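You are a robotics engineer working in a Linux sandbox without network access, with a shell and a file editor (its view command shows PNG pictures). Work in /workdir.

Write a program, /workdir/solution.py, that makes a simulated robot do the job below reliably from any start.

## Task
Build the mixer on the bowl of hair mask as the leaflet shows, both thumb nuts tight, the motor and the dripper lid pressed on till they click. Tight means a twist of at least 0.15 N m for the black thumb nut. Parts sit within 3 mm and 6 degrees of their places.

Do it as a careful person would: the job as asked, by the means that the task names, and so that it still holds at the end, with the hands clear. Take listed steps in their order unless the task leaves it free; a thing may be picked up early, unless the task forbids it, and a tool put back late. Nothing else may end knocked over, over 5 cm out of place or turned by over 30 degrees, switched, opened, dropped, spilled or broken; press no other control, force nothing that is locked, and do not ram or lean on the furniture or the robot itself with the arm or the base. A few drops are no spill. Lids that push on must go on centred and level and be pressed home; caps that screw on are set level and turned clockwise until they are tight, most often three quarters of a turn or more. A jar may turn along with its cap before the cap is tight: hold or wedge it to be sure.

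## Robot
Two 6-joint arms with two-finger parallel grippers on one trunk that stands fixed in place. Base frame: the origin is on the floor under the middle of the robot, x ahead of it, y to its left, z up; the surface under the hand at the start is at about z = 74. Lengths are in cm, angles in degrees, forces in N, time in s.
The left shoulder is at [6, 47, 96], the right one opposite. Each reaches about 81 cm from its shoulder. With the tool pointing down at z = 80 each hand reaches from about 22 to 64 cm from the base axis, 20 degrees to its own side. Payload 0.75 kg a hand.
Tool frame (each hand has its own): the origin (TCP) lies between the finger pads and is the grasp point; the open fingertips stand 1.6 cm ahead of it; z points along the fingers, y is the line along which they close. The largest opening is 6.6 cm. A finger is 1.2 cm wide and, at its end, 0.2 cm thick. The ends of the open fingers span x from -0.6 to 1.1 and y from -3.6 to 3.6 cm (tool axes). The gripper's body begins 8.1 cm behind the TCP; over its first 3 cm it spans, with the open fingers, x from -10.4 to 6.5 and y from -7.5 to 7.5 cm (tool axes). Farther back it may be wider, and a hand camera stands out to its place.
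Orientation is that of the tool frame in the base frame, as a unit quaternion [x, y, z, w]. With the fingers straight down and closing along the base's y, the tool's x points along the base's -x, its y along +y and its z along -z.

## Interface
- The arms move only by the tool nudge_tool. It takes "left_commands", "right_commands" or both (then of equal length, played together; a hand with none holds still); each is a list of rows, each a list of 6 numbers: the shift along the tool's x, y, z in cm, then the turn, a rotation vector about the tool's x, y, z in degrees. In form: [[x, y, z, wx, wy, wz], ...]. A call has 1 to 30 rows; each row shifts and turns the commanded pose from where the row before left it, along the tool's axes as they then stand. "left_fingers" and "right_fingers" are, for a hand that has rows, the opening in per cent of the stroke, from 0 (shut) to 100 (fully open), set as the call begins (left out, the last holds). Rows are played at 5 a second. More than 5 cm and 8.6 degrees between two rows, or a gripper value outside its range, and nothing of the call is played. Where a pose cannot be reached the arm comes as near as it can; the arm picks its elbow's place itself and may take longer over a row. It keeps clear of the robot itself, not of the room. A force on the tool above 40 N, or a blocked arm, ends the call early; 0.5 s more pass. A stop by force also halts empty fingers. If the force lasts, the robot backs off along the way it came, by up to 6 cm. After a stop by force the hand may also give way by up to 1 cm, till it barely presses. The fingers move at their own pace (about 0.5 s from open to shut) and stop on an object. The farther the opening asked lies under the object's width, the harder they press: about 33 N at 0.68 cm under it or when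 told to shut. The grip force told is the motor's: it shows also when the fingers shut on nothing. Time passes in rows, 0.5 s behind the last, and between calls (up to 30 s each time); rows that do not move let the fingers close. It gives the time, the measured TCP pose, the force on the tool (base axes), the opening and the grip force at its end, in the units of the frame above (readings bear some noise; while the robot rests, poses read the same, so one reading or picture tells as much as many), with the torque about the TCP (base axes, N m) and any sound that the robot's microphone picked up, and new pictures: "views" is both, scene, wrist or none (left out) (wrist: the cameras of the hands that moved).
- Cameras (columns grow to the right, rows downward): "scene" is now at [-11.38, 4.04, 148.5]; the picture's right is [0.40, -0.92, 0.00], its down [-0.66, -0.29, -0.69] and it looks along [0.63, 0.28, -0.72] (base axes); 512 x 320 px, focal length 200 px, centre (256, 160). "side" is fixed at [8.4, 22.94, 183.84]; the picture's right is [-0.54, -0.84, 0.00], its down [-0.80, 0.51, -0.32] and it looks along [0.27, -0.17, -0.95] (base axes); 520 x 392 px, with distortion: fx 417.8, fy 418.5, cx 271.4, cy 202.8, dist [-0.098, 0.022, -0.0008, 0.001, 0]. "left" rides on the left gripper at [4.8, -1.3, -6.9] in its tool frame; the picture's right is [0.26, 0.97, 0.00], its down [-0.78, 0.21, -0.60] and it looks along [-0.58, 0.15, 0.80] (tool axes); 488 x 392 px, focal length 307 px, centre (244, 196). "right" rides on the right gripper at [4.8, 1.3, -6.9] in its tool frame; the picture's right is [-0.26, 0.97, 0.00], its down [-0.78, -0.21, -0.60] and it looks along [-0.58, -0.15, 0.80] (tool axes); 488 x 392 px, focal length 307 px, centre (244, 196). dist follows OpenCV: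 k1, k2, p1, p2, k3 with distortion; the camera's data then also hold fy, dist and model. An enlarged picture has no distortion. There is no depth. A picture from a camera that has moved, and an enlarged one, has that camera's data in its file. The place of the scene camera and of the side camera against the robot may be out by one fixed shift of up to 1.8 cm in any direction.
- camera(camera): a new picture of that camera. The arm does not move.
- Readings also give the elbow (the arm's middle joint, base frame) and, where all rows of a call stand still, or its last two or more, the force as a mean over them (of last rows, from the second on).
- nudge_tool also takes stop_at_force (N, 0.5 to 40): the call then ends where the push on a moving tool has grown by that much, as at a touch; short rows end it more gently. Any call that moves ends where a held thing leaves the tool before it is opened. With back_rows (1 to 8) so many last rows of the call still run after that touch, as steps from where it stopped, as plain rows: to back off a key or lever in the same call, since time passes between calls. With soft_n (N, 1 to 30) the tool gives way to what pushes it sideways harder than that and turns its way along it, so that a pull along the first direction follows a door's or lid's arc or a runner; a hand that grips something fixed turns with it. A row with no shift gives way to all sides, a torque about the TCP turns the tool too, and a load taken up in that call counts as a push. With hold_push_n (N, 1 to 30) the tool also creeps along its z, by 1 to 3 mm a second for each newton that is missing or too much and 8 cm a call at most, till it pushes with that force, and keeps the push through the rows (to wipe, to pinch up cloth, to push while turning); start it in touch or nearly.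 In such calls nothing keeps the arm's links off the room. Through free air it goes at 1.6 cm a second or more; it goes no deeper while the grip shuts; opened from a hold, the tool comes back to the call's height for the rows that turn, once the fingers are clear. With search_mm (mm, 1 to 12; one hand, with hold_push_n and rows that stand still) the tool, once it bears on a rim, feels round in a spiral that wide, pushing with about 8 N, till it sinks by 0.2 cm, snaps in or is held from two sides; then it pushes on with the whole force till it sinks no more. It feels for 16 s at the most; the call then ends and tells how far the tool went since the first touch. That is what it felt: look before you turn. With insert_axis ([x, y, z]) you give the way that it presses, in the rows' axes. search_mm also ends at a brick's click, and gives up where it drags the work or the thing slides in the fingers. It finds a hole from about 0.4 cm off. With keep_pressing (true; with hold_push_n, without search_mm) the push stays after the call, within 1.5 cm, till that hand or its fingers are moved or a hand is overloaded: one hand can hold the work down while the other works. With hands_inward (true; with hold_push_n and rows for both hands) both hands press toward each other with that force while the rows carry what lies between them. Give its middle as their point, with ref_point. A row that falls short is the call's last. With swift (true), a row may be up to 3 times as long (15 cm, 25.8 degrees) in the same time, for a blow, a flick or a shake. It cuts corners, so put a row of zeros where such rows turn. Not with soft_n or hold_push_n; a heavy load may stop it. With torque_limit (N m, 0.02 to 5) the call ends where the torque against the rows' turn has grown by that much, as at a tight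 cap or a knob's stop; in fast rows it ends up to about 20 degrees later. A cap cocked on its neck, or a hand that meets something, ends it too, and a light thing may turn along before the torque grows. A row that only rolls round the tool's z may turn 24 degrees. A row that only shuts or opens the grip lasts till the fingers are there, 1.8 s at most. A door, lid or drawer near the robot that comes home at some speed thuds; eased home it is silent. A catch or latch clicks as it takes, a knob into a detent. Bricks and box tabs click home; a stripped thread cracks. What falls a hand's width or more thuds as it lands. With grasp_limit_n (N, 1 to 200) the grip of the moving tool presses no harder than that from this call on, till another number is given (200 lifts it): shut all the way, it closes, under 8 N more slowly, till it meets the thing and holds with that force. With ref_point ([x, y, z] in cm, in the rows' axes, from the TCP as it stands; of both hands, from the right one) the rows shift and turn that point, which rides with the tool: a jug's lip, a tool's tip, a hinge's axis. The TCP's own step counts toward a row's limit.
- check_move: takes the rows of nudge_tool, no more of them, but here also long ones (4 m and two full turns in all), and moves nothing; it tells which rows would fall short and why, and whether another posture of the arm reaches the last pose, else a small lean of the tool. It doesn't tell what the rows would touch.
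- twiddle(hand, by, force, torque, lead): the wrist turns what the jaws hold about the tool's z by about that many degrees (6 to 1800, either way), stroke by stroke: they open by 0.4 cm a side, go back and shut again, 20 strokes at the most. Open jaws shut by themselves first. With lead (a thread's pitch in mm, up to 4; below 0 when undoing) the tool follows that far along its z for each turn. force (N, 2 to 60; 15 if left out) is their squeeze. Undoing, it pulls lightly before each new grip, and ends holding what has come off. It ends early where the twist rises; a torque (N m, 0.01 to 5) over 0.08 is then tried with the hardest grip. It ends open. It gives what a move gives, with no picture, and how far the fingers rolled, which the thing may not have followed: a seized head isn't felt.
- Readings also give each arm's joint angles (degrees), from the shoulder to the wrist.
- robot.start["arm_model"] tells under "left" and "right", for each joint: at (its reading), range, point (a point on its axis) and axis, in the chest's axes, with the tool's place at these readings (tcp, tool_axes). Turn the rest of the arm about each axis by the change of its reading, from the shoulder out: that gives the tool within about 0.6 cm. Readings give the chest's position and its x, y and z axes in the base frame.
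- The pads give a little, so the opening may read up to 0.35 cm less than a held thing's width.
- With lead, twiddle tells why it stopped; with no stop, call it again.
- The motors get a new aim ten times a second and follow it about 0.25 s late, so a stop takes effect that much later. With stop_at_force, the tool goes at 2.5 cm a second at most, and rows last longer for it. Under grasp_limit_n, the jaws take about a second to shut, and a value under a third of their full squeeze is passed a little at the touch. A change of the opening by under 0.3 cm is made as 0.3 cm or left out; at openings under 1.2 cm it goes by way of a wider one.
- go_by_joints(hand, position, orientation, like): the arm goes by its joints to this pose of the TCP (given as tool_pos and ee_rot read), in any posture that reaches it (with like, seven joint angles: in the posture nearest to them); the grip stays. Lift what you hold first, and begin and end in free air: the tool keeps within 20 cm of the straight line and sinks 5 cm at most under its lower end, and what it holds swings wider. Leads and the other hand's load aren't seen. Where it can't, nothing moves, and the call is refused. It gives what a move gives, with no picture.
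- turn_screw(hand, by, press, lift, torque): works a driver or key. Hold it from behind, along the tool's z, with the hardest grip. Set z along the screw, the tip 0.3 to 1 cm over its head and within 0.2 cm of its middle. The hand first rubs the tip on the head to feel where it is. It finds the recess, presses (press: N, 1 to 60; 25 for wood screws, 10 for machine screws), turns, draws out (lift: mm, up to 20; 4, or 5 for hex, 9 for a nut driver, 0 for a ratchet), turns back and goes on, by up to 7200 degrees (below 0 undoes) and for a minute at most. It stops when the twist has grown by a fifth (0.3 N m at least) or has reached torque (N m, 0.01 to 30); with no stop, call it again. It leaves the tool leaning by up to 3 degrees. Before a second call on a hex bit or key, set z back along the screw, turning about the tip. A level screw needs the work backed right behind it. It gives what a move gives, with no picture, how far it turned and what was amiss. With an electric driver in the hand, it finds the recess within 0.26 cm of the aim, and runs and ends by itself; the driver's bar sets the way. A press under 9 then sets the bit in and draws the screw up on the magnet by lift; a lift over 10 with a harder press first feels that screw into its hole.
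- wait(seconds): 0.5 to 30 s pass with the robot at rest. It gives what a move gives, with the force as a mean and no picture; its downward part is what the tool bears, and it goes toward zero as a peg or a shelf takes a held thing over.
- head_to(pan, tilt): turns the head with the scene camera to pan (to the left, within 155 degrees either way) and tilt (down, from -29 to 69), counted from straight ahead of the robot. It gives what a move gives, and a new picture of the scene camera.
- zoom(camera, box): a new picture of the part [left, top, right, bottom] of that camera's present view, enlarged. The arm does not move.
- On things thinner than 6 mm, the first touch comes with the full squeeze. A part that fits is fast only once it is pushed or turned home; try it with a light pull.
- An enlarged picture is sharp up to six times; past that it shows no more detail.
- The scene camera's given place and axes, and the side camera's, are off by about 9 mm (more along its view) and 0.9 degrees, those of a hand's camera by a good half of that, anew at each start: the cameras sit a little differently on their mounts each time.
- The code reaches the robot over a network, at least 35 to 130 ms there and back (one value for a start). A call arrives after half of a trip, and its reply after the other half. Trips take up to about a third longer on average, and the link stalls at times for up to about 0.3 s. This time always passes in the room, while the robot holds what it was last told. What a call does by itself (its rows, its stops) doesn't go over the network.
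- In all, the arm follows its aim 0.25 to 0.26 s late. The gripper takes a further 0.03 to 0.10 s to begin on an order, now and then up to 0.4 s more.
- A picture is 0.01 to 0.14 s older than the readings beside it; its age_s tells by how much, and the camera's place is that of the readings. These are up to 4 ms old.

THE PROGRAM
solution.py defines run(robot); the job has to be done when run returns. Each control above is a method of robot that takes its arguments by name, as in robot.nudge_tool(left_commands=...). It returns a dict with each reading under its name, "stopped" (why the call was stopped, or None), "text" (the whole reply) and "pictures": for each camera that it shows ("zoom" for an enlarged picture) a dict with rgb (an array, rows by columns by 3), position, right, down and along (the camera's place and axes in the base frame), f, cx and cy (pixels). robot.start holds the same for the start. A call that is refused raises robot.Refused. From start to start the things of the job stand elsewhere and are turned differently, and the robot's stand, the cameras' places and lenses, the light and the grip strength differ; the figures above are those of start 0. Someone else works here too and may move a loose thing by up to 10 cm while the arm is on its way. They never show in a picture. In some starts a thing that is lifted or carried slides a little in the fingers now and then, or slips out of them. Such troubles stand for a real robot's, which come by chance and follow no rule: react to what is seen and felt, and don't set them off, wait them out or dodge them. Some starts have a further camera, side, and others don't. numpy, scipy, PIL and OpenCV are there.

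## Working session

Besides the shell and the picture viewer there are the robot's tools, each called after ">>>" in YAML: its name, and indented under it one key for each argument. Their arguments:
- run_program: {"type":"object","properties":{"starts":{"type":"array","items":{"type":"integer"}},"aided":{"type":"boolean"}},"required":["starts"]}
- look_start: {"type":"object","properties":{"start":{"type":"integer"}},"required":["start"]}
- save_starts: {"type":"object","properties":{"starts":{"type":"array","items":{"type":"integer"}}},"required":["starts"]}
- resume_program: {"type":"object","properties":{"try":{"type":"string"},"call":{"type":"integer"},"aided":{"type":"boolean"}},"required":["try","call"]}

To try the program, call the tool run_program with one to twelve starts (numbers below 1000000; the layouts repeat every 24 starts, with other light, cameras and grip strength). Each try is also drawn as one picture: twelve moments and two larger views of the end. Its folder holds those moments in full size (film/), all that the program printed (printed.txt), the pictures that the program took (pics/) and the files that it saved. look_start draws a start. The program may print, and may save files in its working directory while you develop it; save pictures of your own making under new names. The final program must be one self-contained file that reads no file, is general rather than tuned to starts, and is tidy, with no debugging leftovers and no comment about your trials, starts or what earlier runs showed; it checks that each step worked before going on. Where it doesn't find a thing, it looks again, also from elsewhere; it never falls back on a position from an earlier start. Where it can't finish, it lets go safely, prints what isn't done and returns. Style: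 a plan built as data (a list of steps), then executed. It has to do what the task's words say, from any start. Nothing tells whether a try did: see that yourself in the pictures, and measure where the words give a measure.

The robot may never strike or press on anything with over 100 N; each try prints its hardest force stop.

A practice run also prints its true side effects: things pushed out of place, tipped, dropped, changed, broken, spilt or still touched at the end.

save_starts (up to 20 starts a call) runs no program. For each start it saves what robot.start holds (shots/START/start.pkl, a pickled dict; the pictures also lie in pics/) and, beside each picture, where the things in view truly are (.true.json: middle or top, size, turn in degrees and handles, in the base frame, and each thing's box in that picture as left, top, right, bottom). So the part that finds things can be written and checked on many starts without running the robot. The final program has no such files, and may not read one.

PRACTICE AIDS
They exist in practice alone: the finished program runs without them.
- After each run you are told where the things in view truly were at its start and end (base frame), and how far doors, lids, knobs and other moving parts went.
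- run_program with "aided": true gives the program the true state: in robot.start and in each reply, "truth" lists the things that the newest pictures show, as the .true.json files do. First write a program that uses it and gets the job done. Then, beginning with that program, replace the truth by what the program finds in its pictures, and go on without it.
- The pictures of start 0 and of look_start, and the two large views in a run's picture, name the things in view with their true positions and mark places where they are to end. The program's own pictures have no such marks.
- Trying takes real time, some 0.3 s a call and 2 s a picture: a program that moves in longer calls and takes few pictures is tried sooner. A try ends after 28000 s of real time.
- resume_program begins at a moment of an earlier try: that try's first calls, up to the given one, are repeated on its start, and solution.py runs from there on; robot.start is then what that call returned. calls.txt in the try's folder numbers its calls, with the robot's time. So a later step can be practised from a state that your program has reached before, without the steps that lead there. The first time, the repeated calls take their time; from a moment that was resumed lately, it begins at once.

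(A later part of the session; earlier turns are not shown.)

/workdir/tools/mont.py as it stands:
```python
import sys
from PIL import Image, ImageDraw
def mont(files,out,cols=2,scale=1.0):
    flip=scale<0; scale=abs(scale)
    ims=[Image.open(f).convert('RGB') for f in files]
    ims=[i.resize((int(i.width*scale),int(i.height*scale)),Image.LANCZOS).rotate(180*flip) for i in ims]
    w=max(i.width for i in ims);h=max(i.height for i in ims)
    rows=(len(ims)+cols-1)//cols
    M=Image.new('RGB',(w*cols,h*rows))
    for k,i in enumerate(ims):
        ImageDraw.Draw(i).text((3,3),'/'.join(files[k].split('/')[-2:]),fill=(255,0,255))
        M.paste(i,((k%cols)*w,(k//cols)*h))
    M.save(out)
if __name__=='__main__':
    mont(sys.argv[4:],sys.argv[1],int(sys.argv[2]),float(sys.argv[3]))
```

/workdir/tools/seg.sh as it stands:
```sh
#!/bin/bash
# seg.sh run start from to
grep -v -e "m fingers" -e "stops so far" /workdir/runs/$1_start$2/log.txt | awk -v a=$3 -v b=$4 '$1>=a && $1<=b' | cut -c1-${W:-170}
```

```bash
cd /workdir && W=175 tools/seg.sh 053 78 1067 1102 | grep -v -e " m [lr] lid" -e " m [lr] cover" -e " m [lr] thumb" -e " m [lr] motor" -e travel -e "spot [^d]"; grep -n -A8 "^CAP" src/c_parts.py; ls runs/053_start78/m | grep dripperlid | tr '\n' ' '
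```

```text
1067   m l dripper score 0.65 seen 191 step [-0.03  0.02  0.    0.07  0.04  0.  ] chi 0 true [1.21 0.68 0.  ] tilt 0.3/0
1067 SEAT dripper [0.08 0.02 0.16]
1067 CHECKPOINT dripper call 1067 real 4836 cpu 1064 robot 2512.9
1067 STEP dripper lid
1069   m l dripper score 0.73 seen 182 step [ 0.04 -0.03 -0.03  0.2   0.06  0.  ] chi 1 true [ 1.22  0.67 -0.  ] tilt 0.2/0
1072   spot dripper lid [ 40.08 -20.45  75.23] tilt 22 true [1.18 0.55 0.03] 22 [0.63 0.63 0.58]
1075   m r dripper lid score 0.45 seen 266 step [ -0.03  -0.03   0.08 -22.64  -3.72  -1.79] chi 7 true [1.15 0.53 0.08] tilt 4.3/22
1075   m r dripper lid score 0.33 seen 317 step [ 0.03 -0.2   0.34  0.07  1.36  2.46] chi 5 true [1.18 0.45 0.01] tilt 2.9/22
1075   m r dripper lid score 0.45 seen 265 step [-0.06  0.04  0.47  0.01 -0.04  0.06] chi 1 true [ 1.16  0.48 -0.06] tilt 3.3/22
1075   m r dripper lid score 0.33 seen 319 step [-0.01 -0.07  0.27 -1.53  1.61 43.49] chi 15 true [1.13 0.49 0.04] tilt 2.8/22
1075   m r dripper lid score 0.46 seen 238 step [-0.11  0.09  0.93 -8.78  0.88 -0.53] chi 5 true [1.17 0.47 0.27] tilt 169.5/22
1075   m FAIL r dripper lid score 0.27 seen 286 step [ 0.03 -0.17  0.61  1.58  1.82  2.16] chi 12 true [1.17 0.47 0.27] tilt 169.5/22
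1075   m r dripper lid score 0.45 seen 265 step [ -1.13   0.72   0.08  -9.74 -23.56   0.67] chi 15 true [ 1.13  0.5  -0.02] tilt 3.3/22
1075   m r dripper lid score 0.35 seen 312 step [  0.12  -0.21   0.27  10.86  -3.74 -18.75] chi 11 true [ 1.14  0.49 -0.12] tilt 10.8/22
1075   m r dripper lid score 0.51 seen 231 step [  0.01   0.06   0.29 -23.09 -15.33  -1.87] chi 11 true [1.14 0.48 0.55] tilt 175.8/22
1075   m r dripper lid score 0.38 seen 281 step [-0.02 -0.14  0.32  2.65 -2.36 -5.57] chi 10 true [1.08 0.5  0.62] tilt 173.3/22
1075   m r dripper lid score 0.45 seen 267 step [ -0.79  -1.45   0.4   -6.1   -6.95 -23.26] chi 19 true [ 1.19  0.51 -0.1 ] tilt 3.5/22
1075   m r dripper lid score 0.33 seen 317 step [ -0.    -0.18   0.39   3.75  -2.89 -19.03] chi 6 true [ 1.23  0.42 -0.04] tilt 6.3/22
1075   m r dripper lid score 0.63 seen 278 step [-0.66  0.53  0.79 12.93  2.96  0.53] chi 7 true [1.2  0.33 0.39] tilt 158.0/22
1075   m r dripper lid score 0.67 seen 238 step [ -0.04  -0.02   0.21  -1.74  23.42 -33.43] chi 23 true [1.16 0.34 0.64] tilt 155.2/22
1075   m r dripper lid score 0.63 seen 278 step [-0.66  0.53  0.79 12.93  2.96  0.53] chi 7 true [1.2  0.33 0.39] tilt 158.0/22
1075   m r dripper lid score 0.67 seen 238 step [ -0.04  -0.02   0.21  -1.74  23.42 -33.43] chi 23 true [1.16 0.34 0.64] tilt 155.2/22
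1075 IDENT dripper lid [ 40.06 -20.66  75.84] tilt 155 true [1.16 0.34 0.64] 22
1075 PICK right dripper lid pitch 150 w 4.0 at [ 40.06 -20.66  75.84]
1077   m r dripper lid score 0.51 seen 220 step [ 0.09  0.07  0.04  0.19 -0.65  0.23] chi 1 true [1.14 0.43 0.7 ] tilt 155.3/22
1081   settle [ 0.05 -0.03 -0.05  0.11  0.03  0.01]
1083   fingers right 0 -> 3.83 33.0
1084   moved dripper lid [39.0, -21.0, 75.2] 141.0 -> [39.3, -20.9, 78.2] 143.0
1085   m r dripper lid score 0.46 seen 206 step [-0.01  0.02 -0.07  1.87 -3.9  -2.1 ] chi 7 true [1.09 0.51 0.53] tilt 154.4/23
1085 PASS right [0, 0, 0, 0, 0, 0, 0, 0]
1088   m r dripper lid score 0.54 seen 205 step [ 0.    0.01 -0.01  0.37 -0.31 -0.8 ] chi 1 true [0.54 0.25 0.3 ] tilt 110.1/65
1089   m FAIL l dripper lid score 0.40 seen 275 step [ 0.02  0.07 -0.08 -3.15  0.61 -0.46] chi 38 true [0.54 0.25 0.3 ] tilt 110.1/65
1091   m FAIL l dripper lid score 0.43 seen 279 step [ 0.06  0.05 -0.15 -3.87  0.77 -0.02] chi 53 true [0.6  0.25 0.32] tilt 109.9/66
1094   settle [ 0.04 -0.01 -0.03 -0.05 -0.08  0.12]
1096   fingers left 0 -> 3.92 32.6
1097   fingers right 4.7 -> 4.73 0.1
1099   m l dripper lid score 0.56 seen 304 step [ 0.17  0.09  0.01 -4.25  2.32 -1.19] chi 9 true [0.51 0.35 0.2 ] tilt 114.8/65
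1102 FIT left dripper lid pitch 0
84:CAP = Kind("dripper lid", Shape(
85-    Lathe([(0.282, 0, 0.3), (1.45, 0, 0.3), (1.55, 0.5, 0), (2.0, 0.5, 1), (2.0, 1.5, 1), (0.485, 1.5, 1.5), (0.282, 1.3, 1.5)], "white")),
86-    bands=((2.0, 0.5, 1.5),), rests=(0, 24, 180), face=(2.2, 1.5))
87-PIN = Kind("drip pin", Shape(
88-    Lathe([(0, 0, 0), (0.08, 0, 0.5), (0.25, 0.55, 0), (0.25, 5.52, 0), (0, 5.52, 0)], "steel"),
89-    Lathe([(0, 5.52, 0), (0.75, 5.52, 1), (0.75, 7.04, 0.7), (0.6, 7.2, 0.7), (0, 7.2, 0)], "red")),
90-    bands=((0.75, 5.52, 7.05), (0.25, 1.2, 5.5)), stands=False, rests=(0, 86), lift=6.5, slender=True)
91-PLANK = box((-13.5, 13.5), (-15.5, 15.5), (0, 0.8), "wood")
92-PEG_BOARD = Kind("board with pegs", Shape(PLANK, *[rod((x, -11, 0.8), (x, -11, 2.8), 0.28, "wood", 6) for x in (2, 9.5)]), period=360, keyed=True)
1075_dripperlid.jpg 1077_dripperlid.jpg 1085_dripperlid.jpg 1088_dripperlid.jpg 1089_dripperlid.jpg 1091_dripperlid.jpg 1099_dripperlid.jpg 1107_dripperlid.jpg 1123_dripperlid.jpg 1125_dripperlid.jpg 1127_dripperlid.jpg 1136_dripperlid.jpg 1139_dripperlid.jpg 1141_dripperlid.jpg 1150_dripperlid.jpg 1153_dripperlid.jpg 1221_dripperlid.jpg 1231_dripperlid.jpg 1244_dripperlid.jpg 1247_dripperlid.jpg 1249_dripperlid.jpg 1251_dripperlid.jpg 1253_dripperlid.jpg 1255_dripperlid.jpg 1267_dripperlid.jpg 1276_dripperlid.jpg 1288_dripperlid.jpg 1291_dripperlid.jpg 1293_dripperlid.jpg 1295_dripperlid.jpg 1297_dripperlid.jpg 1299_dripperlid.jpg 1311_dripperlid.jpg 1319_dripperlid.jpg 1332_dripperlid.jpg 1335_dripperlid.jpg 1337_dripperlid.jpg 1353_dripperlid.jpg 1355_dripperlid.jpg 1357_dripperlid.jpg 1369_dripperlid.jpg 1383_dripperlid.jpg 1396_dripperlid.jpg 1399_dripperlid.jpg 1401_dripperlid.jpg 1403_dripperlid.jpg 1405_dripperlid.jpg 1407_dripperlid.jpg 1420_dripperlid.jpg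 1429_dripperlid.jpg 1443_dripperlid.jpg 1446_dripperlid.jpg 1448_dripperlid.jpg 1450_dripperlid.jpg 1452_dripperlid.jpg 1454_dripperlid.jpg 1466_dripperlid.jpg 1476_dripperlid.jpg 1490_dripperlid.jpg 1493_dripperlid.jpg 1495_dripperlid.jpg 1511_dripperlid.jpg 1513_dripperlid.jpg 1515_dripperlid.jpg 1528_dripperlid.jpg 1538_dripperlid.jpg 1551_dripperlid.jpg 1554_dripperlid.jpg 1556_dripperlid.jpg 1558_dripperlid.jpg 1560_dripperlid.jpg 1562_dripperlid.jpg 1575_dripperlid.jpg 1597_dripperlid.jpg 1610_dripperlid.jpg 1613_dripperlid.jpg 1615_dripperlid.jpg 1617_dripperlid.jpg 1619_dripperlid.jpg 
```

```bash
cd /workdir && M=runs/053_start78/m; python3 tools/mont.py /tmp/a.png 4 0.9 $M/1075_dripperlid.jpg $M/1077_dripperlid.jpg $M/1085_dripperlid.jpg $M/1091_dripperlid.jpg $M/1099_dripperlid.jpg $M/1107_dripperlid.jpg $M/1123_dripperlid.jpg $M/1125_dripperlid.jpg; ls runs/053_start83/m | grep dripperlid | tr '\n' ' '
```

```text
0822_dripperlid.jpg 0825_dripperlid.jpg 0833_dripperlid.jpg 0838_dripperlid.jpg 0851_dripperlid.jpg 0854_dripperlid.jpg 0876_dripperlid.jpg 0885_dripperlid.jpg 0898_dripperlid.jpg 0901_dripperlid.jpg 
```

View /tmp/a.png

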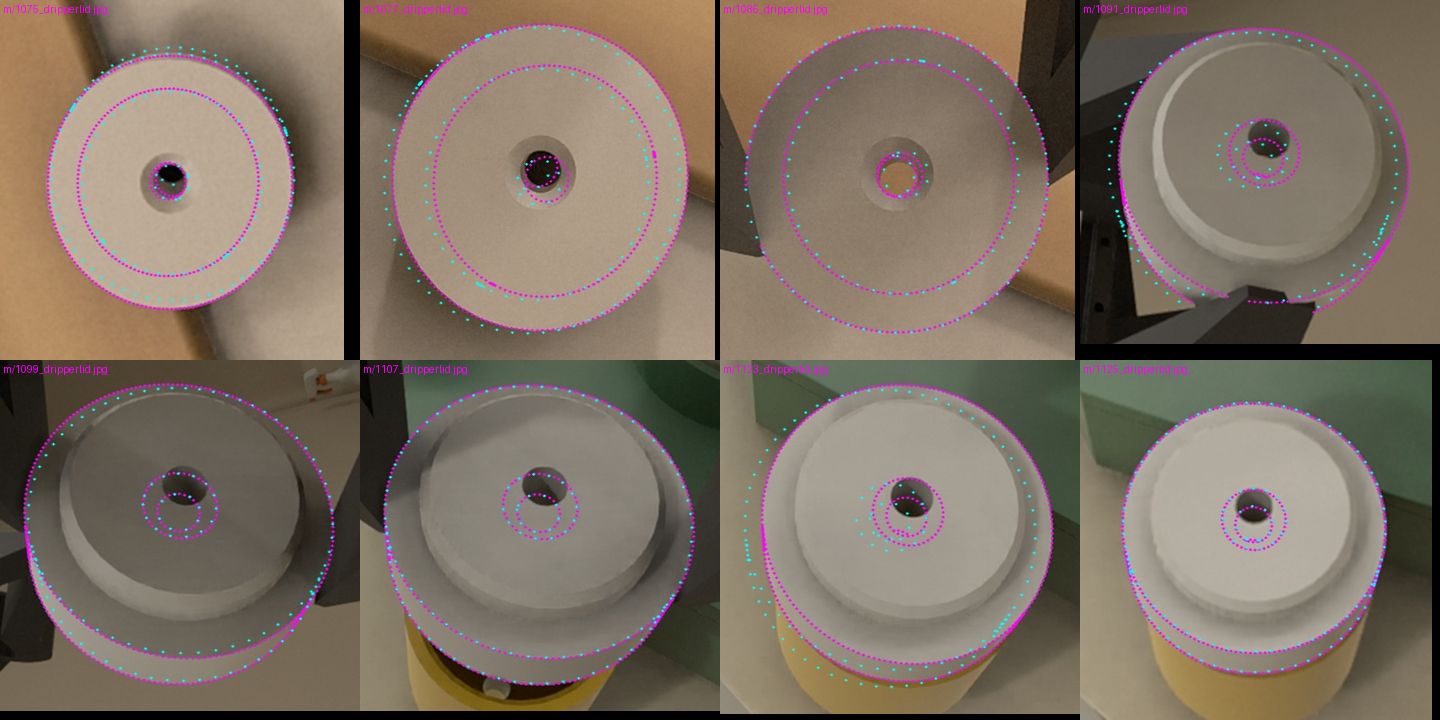

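```bash
cd /workdir && cat src/d_view.py src/h_spot.py
```

```text
# ---------------------------------------------------------------- pictures and edge fitting

# the ranges of red against green, blue against green and brightness, as logarithms and against the white table
TINTS = {"wood": ((0.17, 0.27), (-0.55, -0.32), (-0.45, 0.2)), "steel": ((0.01, 0.17), (-0.3, -0.02), (-0.55, -0.18)),
         "blue": ((-0.7, -0.2), (0.3, 0.8), (-2.5, -0.6)), "mask": ((0.03, 0.09), (-0.45, -0.3), (-0.1, 0.25)),
         "grey": ((-0.05, 0.02), (0.02, 0.11), (-0.75, -0.38)), "green": ((-0.4, -0.17), (-0.3, -0.1), (-1.0, -0.1)),
         "red": ((0.7, 1.4), (-0.45, 0.05), (-0.7, 0.15)), "white": ((-0.03, 0.0), (0.0, 0.05), (0.05, 0.4)),
         "yellow": ((0.15, 0.4), (-2.2, -0.8), (-1.0, 0.2)), "cream": ((0.01, 0.06), (-0.16, -0.07), (-0.1, 0.4)),
         "orange": ((0.45, 0.9), (-1.3, -0.3), (-0.8, 0.3)), "black": ((-0.05, 0.08), (-0.12, 0.1), (-4.0, -0.8))}
TINT_SLACK = (0.04, 0.06, 0.14)
SCATTER = 1.3 * (np.arange(500)[:, None] * (0.7549, 0.5698) % 1) - 0.15


def gather(maps, layers, places, weights, span):
    """The weighted sum of the maps' values at the places, for every shift of up to span."""
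    votes = np.zeros((2 * span + 1, 2 * span + 1), np.float32)
    for layer, (x, y), weight in zip(layers, np.round(places).astype(int) - span, np.float32(weights)):
        patch = maps[layer, max(y, 0):y + 2 * span + 1, max(x, 0):x + 2 * span + 1]
        votes[max(-y, 0):, max(-x, 0):][:patch.shape[0], :patch.shape[1]] += weight * patch
    return votes


class View:
    """One picture, the frame of its camera and the bodies that may stand in its way."""

    def __init__(self, picture, frame):
        self.rgb = np.asarray(picture["rgb"])
        self.f, self.centre = float(picture["f"]), np.array([picture["cx"], picture["cy"]], float) - 0.5
        self.size = np.array(self.rgb.shape[1::-1])
        self.frame, self.screens = frame, []
        self.forget()

    @property
    def eye(self):
        return self.frame[:3, 3]

    def forget(self):
        self.tensors, self.maps = {}, {}

    def project(self, points):
        local = (np.asarray(points, float) - self.eye) @ self.frame[:3, :3]
        return local[..., :2] / np.maximum(local[..., 2:], 0.1) * self.f + self.centre

    def rays(self, pixels):
        flat = (np.atleast_2d(pixels) - self.centre) / self.f
        return unit(np.c_[flat, np.ones(len(flat))]) @ self.frame[:3, :3].T

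    def on_level(self, pixel, z):
        ray = self.rays(pixel)[0]
        return self.eye + ray * (z - self.eye[2]) / min(ray[2], -0.05)

    def holds(self, pixels, margin=3):
        return ((pixels > margin) & (pixels < self.size - 1 - margin)).all(-1)

    def scale(self, point):
        """Pixels to the centimetre at a point."""
        return self.f / max((point - self.eye) @ self.frame[:3, 2], 1.0)

    def tensor(self, blur):
        """Products of the colour gradients, in units of the picture's grain."""
        if blur not in self.tensors:
            image = cv2.GaussianBlur(np.sqrt(self.rgb.astype(np.float32) + 8), (0, 0), blur)
            grey = image.mean(2, keepdims=True)
            image = 1.6 * image - 0.6 * grey
            gx, gy = cv2.Sobel(image, cv2.CV_32F, 1, 0), cv2.Sobel(image, cv2.CV_32F, 0, 1)
            tensor = np.dstack([cv2.transform(p, np.ones((1, 3))) for p in (gx * gx, gx * gy, gy * gy)])
            grain = max(float(np.percentile((tensor[::3, ::3, 0] + tensor[::3, ::3, 2]), 40)), 0.02 / blur ** 2)
            self.tensors[blur] = tensor / grain
        return self.tensors[blur]

    def outline(self, shape, frame, count=400):
        """The shape's edges that the camera sees: points, pixels, normals in the picture, weights."""
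        spacing = max(shape.radius * 16 / count, 2.0 / self.scale(carry(frame, shape.centre)))
        points, along, weights = shape.edges(carry(inverse(frame), self.eye), spacing)
        points, along = carry(frame, points), along @ frame[:3, :3].T
        pixels = self.project(points)
        keep = self.holds(pixels)
        points, along, weights, pixels = points[keep], along[keep], weights[keep], pixels[keep]
        if len(points):
            tangent = self.project(points + 0.01 * along) - pixels
            weights = weights * np.minimum(np.linalg.norm(tangent, axis=1) / (0.007 * self.scale(points.mean(0))), 1)
            normals = unit(tangent)[:, ::-1] * (1, -1)
            far = np.linalg.norm(points - self.eye, axis=1)
            aside = [self.rays(pixels + side * 0.012 * self.f / far[:, None] * normals) for side in (1, -1)]
            own = depth_along([(shape, frame)], self.eye, np.vstack(aside)).reshape(2, -1).max(0)
            keep = (own > far - 0.06) & (depth_along(self.screens, self.eye, self.rays(pixels)) > far - 0.1)
            return points[keep], pixels[keep], normals[keep], weights[keep]
        return points, pixels, pixels, weights

    def ridges(self, pixels, normals, reach, blur):
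        """Edge strength (0 to 1) and place of the edges met along each normal."""
        offsets = np.arange(-np.ceil(reach / blur) - 1, np.ceil(reach / blur) + 2) * blur
        spots = (pixels[:, None] + offsets[:, None] * normals[:, None]).astype(np.float32)
        xx, xy, yy = np.moveaxis(cv2.remap(self.tensor(blur), spots, None, cv2.INTER_LINEAR), 2, 0)
        nx, ny = normals[:, :1], normals[:, 1:]
        across = np.maximum(xx * nx * nx + 2 * xy * nx * ny + yy * ny * ny, 0)
        slope = np.sqrt(across)
        before, here, after = slope[:, :-2], slope[:, 1:-1], slope[:, 2:]
        strength = (across / (across + 30) * (across / (xx + yy + 1e-6)) ** 6)[:, 1:-1]
        fine = np.clip(0.5 * (before - after) / np.minimum(before - 2 * here + after, -1e-6), -0.5, 0.5)
        return np.where((here > before) & (here >= after), strength, 0), offsets[1:-1] + fine * blur

    def edge_maps(self, stride):
        """For each of eight directions, how near each place of a coarse grid is to an edge of that direction."""
        if stride not in self.maps:
            xx, xy, yy = np.moveaxis(self.tensor(1.0 if stride < 3 else 2.0), 2, 0)
            maps = []
            for angle in np.radians(np.arange(8) * 22.5):
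                c, s = np.float32([np.cos(angle), np.sin(angle)])
                across = np.maximum(xx * (c * c) + xy * (2 * c * s) + yy * (s * s), 0)
                share = np.square(across / (xx + yy + 1e-6))
                strength = cv2.GaussianBlur(across / (across + 60) * share * share, (0, 0), 0.6 * stride)
                maps.append(strength[::stride, ::stride])
            maps = np.array(maps)
            self.maps[stride] = maps - 0.5 * maps.mean(0)
        return self.maps[stride]

    def edge_votes(self, shape, frame, span, stride):
        """For each shift on the coarse grid, how well the shape's edges fit the picture: those along it and those across."""
        _, pixels, normals, weights = self.outline(shape, frame, 110)
        bins = np.round(np.degrees(np.arctan2(normals[:, 1], normals[:, 0])) / 22.5).astype(int) % 8
        along = np.abs(normals @ np.linalg.eigh((normals.T * weights) @ normals)[1][:, 1]) > 0.8
        return np.array([gather(self.edge_maps(stride), bins[some], pixels[some] / stride, weights[some] / (weights[some].sum() + 2), span)
                         for some in (along, ~along)])

    def slide(self, shape, frame, radius, stride):
        """Slides the shape's outline over the picture, by up to radius pixels. Gives the best match and its frame."""
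        span = int(radius / stride) + 1
        votes = self.edge_votes(shape, frame, span, stride).mean(0)
        centre = carry(frame, shape.centre)
        ray = self.rays(self.project(centre) + stride * (np.array(cheapest(-votes))[::-1] - span))[0]
        return float(votes.max()), nudged(frame, np.r_[0, 0, 0, turn_between(centre - self.eye, ray)], self.eye) if votes.any() else frame

    def tint_maps(self, stride):
        """For each of the tints, how well each place of a coarse grid matches it. The table and the boards tell the light."""
        if ("tints", stride) not in self.maps:
            image = cv2.blur(self.rgb, (stride + 1, stride + 1))[::stride, ::stride]
            red, green, blue = np.moveaxis(np.log(image.astype(np.float32) + 6), 2, 0)
            skip = red.shape[1] // 60
            rays = self.rays(stride * skip * np.argwhere(np.isfinite(red[::skip, ::skip]))[:, ::-1])
            far = (TABLE_Z - self.eye[2]) / np.minimum(rays[:, 2], -0.05)
            benched = (np.abs(self.eye + far[:, None] * rays - (50, 15, 0))[:, :2] < (28, 65)).all(1)
            hues = np.c_[(red - green)[::skip, ::skip].ravel(), (blue - green)[::skip, ::skip].ravel()][benched]
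            casts = np.array(list(product(np.arange(-0.1, 0.22, 0.01), np.arange(-0.28, 0.1, 0.01))), np.float32)
            tree = cKDTree(np.vstack([hues, hues - (0.205, -0.39), casts.mean(0)]))
            cast = casts[tree.query_ball_point(casts, 0.03, return_length=True).argmax()]
            shrink = min(1.3 * np.median(far) / self.f, 0.5)
            rough = cv2.medianBlur(cv2.resize(self.rgb[..., 0], None, fx=shrink, fy=shrink, interpolation=cv2.INTER_AREA), 25)
            light = np.log(cv2.resize(rough, red.shape[::-1]).astype(np.float32) + 6)
            tint = red - green - cast[0], blue - green - cast[1], red - light
            self.maps["tints", stride] = np.array([
                np.exp(-0.5 * sum(((t - np.clip(t, *span)) / slack) ** 2 for t, span, slack in zip(tint, spans, TINT_SLACK)))
                for spans in TINTS.values()])
        return self.maps["tints", stride]

    def tint_votes(self, shape, frame, span, stride):
        """How well the shape's colours fit the picture, and end where it ends, for each shift on the coarse grid."""
        corners = self.project(carry(frame, shape.hull))
        pixels = corners.min(0) + np.ptp(corners, axis=0) * SCATTER
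        pixels = pixels[self.holds(pixels)]
        if not len(pixels):
            return np.zeros((2 * span + 1, 2 * span + 1), np.float32)
        rays = self.rays(pixels)
        depths = shape.hit(carry(inverse(frame), self.eye), rays @ frame[:3, :3])
        open_view = depth_along(self.screens, self.eye, rays) > np.minimum(depths.min(0), length(carry(frame, shape.centre) - self.eye))
        on = np.isfinite(depths.min(0))
        tints = np.array([list(TINTS).index(solid.colour) for solid in shape.opaque])[depths.argmin(0)]
        tints[~on] = np.bincount(tints[on], minlength=1).argmax()
        used = np.where(on, np.cumsum(on), np.cumsum(~on)) <= 65
        weights = open_view * np.where(on, 1 / (1 + (on & used & open_view).sum()), -0.5 / (1 + (~on & used).sum()))
        return gather(self.tint_maps(stride), tints[used], pixels[used] / stride, weights[used], span)

    def slopes(self, points, pixels, normals, pivot):
        """Pixels that each edge point moves along its normal for a shift (cm) and turn (degrees)."""
        depth = (points - self.eye) @ self.frame[:3, 2]
        local = np.c_[normals, -(normals * (pixels - self.centre)).sum(1) / self.f] * (self.f / depth)[:, None]
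        push = local @ self.frame[:3, :3].T
        return np.c_[push, np.radians(cross(points - pivot, push))]


@dataclass
class Fit:
    frame: np.ndarray
    score: float = 0.0
    seen: float = 0.0
    worst: float = 0.0   # the score of the edges of the direction that fits least
    spread: np.ndarray = field(default_factory=lambda: np.eye(6) * 100)


def firmness(position, angle, axes=np.eye(3)):
    """Information matrix of a guess that is good to so many cm and degrees along the given axes."""
    both = np.kron(np.eye(2), axes)
    return both @ np.diag(1 / np.r_[np.broadcast_to(position, 3), np.broadcast_to(angle, 3)] ** 2) @ both.T


def fit_edges(views, shape, frame, firm, reaches=(8, 4, 2), guess=None, pivot=None, count=400):
    """Moves the shape until its edges lie on the pictures' edges, held to the guess by firm."""
    guess = frame if guess is None else guess
    local = shape.centre if pivot is None else pivot
    for reach in reaches:
        centre, rows = carry(frame, local), []
        for view in views:
            points, pixels, normals, weights = view.outline(shape, frame, count)
            if len(points):
                rows.append((view.slopes(points, pixels, normals, centre), weights, normals,
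                             *view.ridges(pixels, normals, reach, 2.0 if reach > 9 else 1.0)))
        if not rows:
            return Fit(frame)
        slopes, weights, normals, strength, place = (np.concatenate(column) for column in zip(*rows))
        step, away = np.zeros(6), difference(frame, guess, local)
        share = weights * min(1.0, 80 / weights.sum())
        for width in np.geomspace(0.6 * reach, max(0.25 * reach, 0.6), 5):
            pull = strength * np.exp(-0.5 * ((place - (slopes @ step)[:, None]) / width) ** 2)
            total = pull.sum(1)
            trust = share * total / (total + 0.15) / max(0.5 * width, 0.5) ** 2
            information = slopes.T @ (slopes * trust[:, None]) + firm
            aim = (pull * place).sum(1) / (total + 1e-9)
            step = np.linalg.solve(information, slopes.T @ (trust * aim) - firm @ away)
        frame = nudged(frame, step, centre)
    match = (strength * np.exp(-0.5 * ((place - (slopes @ step)[:, None]) / 0.9) ** 2)).max(1)
    facing = weights * (ring(1.0, 12)[:6] @ normals.T) ** 4
    worst = (facing @ match / (facing.sum(1) + 2)).min()
    return Fit(frame, float(match @ weights / weights.sum()), float(weights.sum()), float(worst), np.linalg.inv(information))


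# ---------------------------------------------------------------- making out parts in a picture


@dataclass
class Sighting:
    kind: Kind
    frame: np.ndarray
    score: float


@cache
def resting_frames(kind):
    """For each tilt at which a part may lie, its frames at all turns, with its middle over the origin."""
    shape, found = kind.shape, []
    for tilt in kind.rests:
        upright = tilt % 180 == 0
        whole = kind.period if upright else 360
        count = max(int(whole / np.clip(40 / max(shape.half[:2 if upright else 3]), 5, 30)), 1)
        frame = turn(1, tilt) @ turn(2, 0 if upright else kind.period / 2)
        frame = shift(*-carry(frame, shape.centre)[:2], -carry(frame, shape.hull)[:, 2].min()) @ frame
        found.append(turn(2, (np.arange(count) / count - 0.5) * whole) @ frame)
    return found


def rating(edges, tints):
    return (edges + 0.15) * np.sqrt(np.clip(tints, 0, 0.6))


def hunches(view, kind, rests, place, radius):
    """Rough matches of a part that lies in one of some ways within a radius of a place on the bench."""
    shape, scale = kind.shape, view.scale(place)
    stride = 2 if shape.radius * scale < 70 else 4 if shape.radius * scale < 180 else 8
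    span, frames = int(radius * scale / stride) + 1, shift(*place) @ rests
    if not view.holds(view.project(place), -stride * span / 2) or view.tint_votes(shape, frames[0], span, stride).max() < 0.16:
        return
    blend = np.mean if kind is BEATER else np.min
    votes = np.array([rating(blend(view.edge_votes(shape, frame, span, stride), 0), view.tint_votes(shape, frame, span, stride))
                      for frame in frames])
    for _ in range(4):
        k, row, column = cheapest(-votes)
        centre = carry(frames[k], shape.centre)
        moved = view.on_level(view.project(centre) + stride * (np.array([column, row]) - span), centre[2])
        yield Sighting(kind, shift(*moved - centre) @ frames[k], float(votes.max()))
        if kind in BOARDS:
            votes[np.abs(wrap(np.arange(len(votes)) - k, len(votes))) < 3] = 0
        else:
            apart = int(0.6 * shape.half[0] * scale / stride) + 2
            votes[:, max(row - apart, 0):row + apart, max(column - apart, 0):column + apart] = 0


def sharpened(view, kind, frame):
    """Fits a rough match closely, and rates it by its edges and its colours. Most parts stand upright."""
    shape = kind.shape
    size = shape.radius * view.scale(carry(frame, shape.centre))
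    firm = firmness((1.0, 1.0, 1.0), (0.5, 0.5, 10) if kind in STEADY else 12)
    fit = fit_edges([view], shape, frame, firm, (26, 18, 12, 8, 4, 2) if size > 100 else (8, 6, 4, 2) if size > 40 else (4, 3, 2))
    edges = (fit.worst + fit.score * fit.seen / (fit.seen + 10)) / 2 + 0.06 * (tilt_of(fit.frame) < 35)
    tints = view.tint_votes(shape, fit.frame, 0, 2)[0, 0]
    return Sighting(kind, fit.frame, float(rating(edges, tints)))


def is_free(kind, frame, bodies):
    """Whether a part can be at a frame without lying within another part."""
    parts = [body for body in bodies if PLANK not in body[0].solids or kind in BOARDS]
    for shape, other in parts:
        if shape is kind.shape and length(carry(frame - other, shape.centre)[:2]) < 1.6 and frame[:3, 2] @ other[:3, 2] > 0.85:
            return False
    return np.mean(room_for(spread_balls(frame, filling_of(kind) * (1, 1, 1, 0))[:, None], parts) < 0.3) < 0.35


def clutter_in(view):
    """Folded clothes beside the work: large patches that are much less red than the table, as low blocks."""
    red, green, _ = np.moveaxis(np.log(view.rgb.astype(np.float32) + 6), 2, 0)
    columns, rows = np.clip(view.project(list(product(range(70, 86, 2), range(-50, -10, 2), (TABLE_Z,)))), 0, view.size - 1).astype(int).T
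    count, patches = cv2.connectedComponents(np.uint8(red - green < np.median((red - green)[rows, columns]) - 0.28))
    blocks = []
    for patch in range(1, count):
        pixels = np.argwhere(patches == patch)[:, ::-1]
        if len(pixels) > 150:
            outline = np.array([view.on_level(pixel, TABLE_Z + 2)[:2] for pixel in cv2.convexHull(pixels)[:, 0]])
            if np.ptp(outline, axis=0).min() > 16 and outline[:, 1].min() > 45:
                blocks.append((Shape(prism(outline, TABLE_Z, TABLE_Z + 3.5, None)), shift()))
    return blocks


def sightings(view, kind, places, radius, guesses=(), count=10):
    """Frames at which the picture may show a part, near the places or at the guesses, the likeliest first."""
    screens, view.screens, frames = view.screens, [], list(guesses)
    level = TABLE_Z if kind in STEADY else BOARD_Z
    for rests in resting_frames(kind):
        chosen = []
        rough = [hunch for place in places for hunch in hunches(view, kind, rests, np.r_[place[:2], level], radius)]
        for hunch in sorted(rough, key=lambda hunch: -hunch.score):
            apart = [difference(hunch.frame, other, kind.shape.centre) * (1, 1, 1, 0, 0, 0.02 * kind.shape.radius * kind.keyed)
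                     for other in chosen[:count]]
            if len(chosen) < count and all(length(way) > 0.3 * kind.shape.radius for way in apart) and is_free(kind, hunch.frame, screens):
                chosen.append(hunch.frame)
        frames += chosen
    view.screens = screens
    found = [sharpened(view, kind, frame) for frame in frames]
    return sorted((seen for seen in found if is_free(kind, seen.frame, screens)), key=lambda seen: -seen.score)
```

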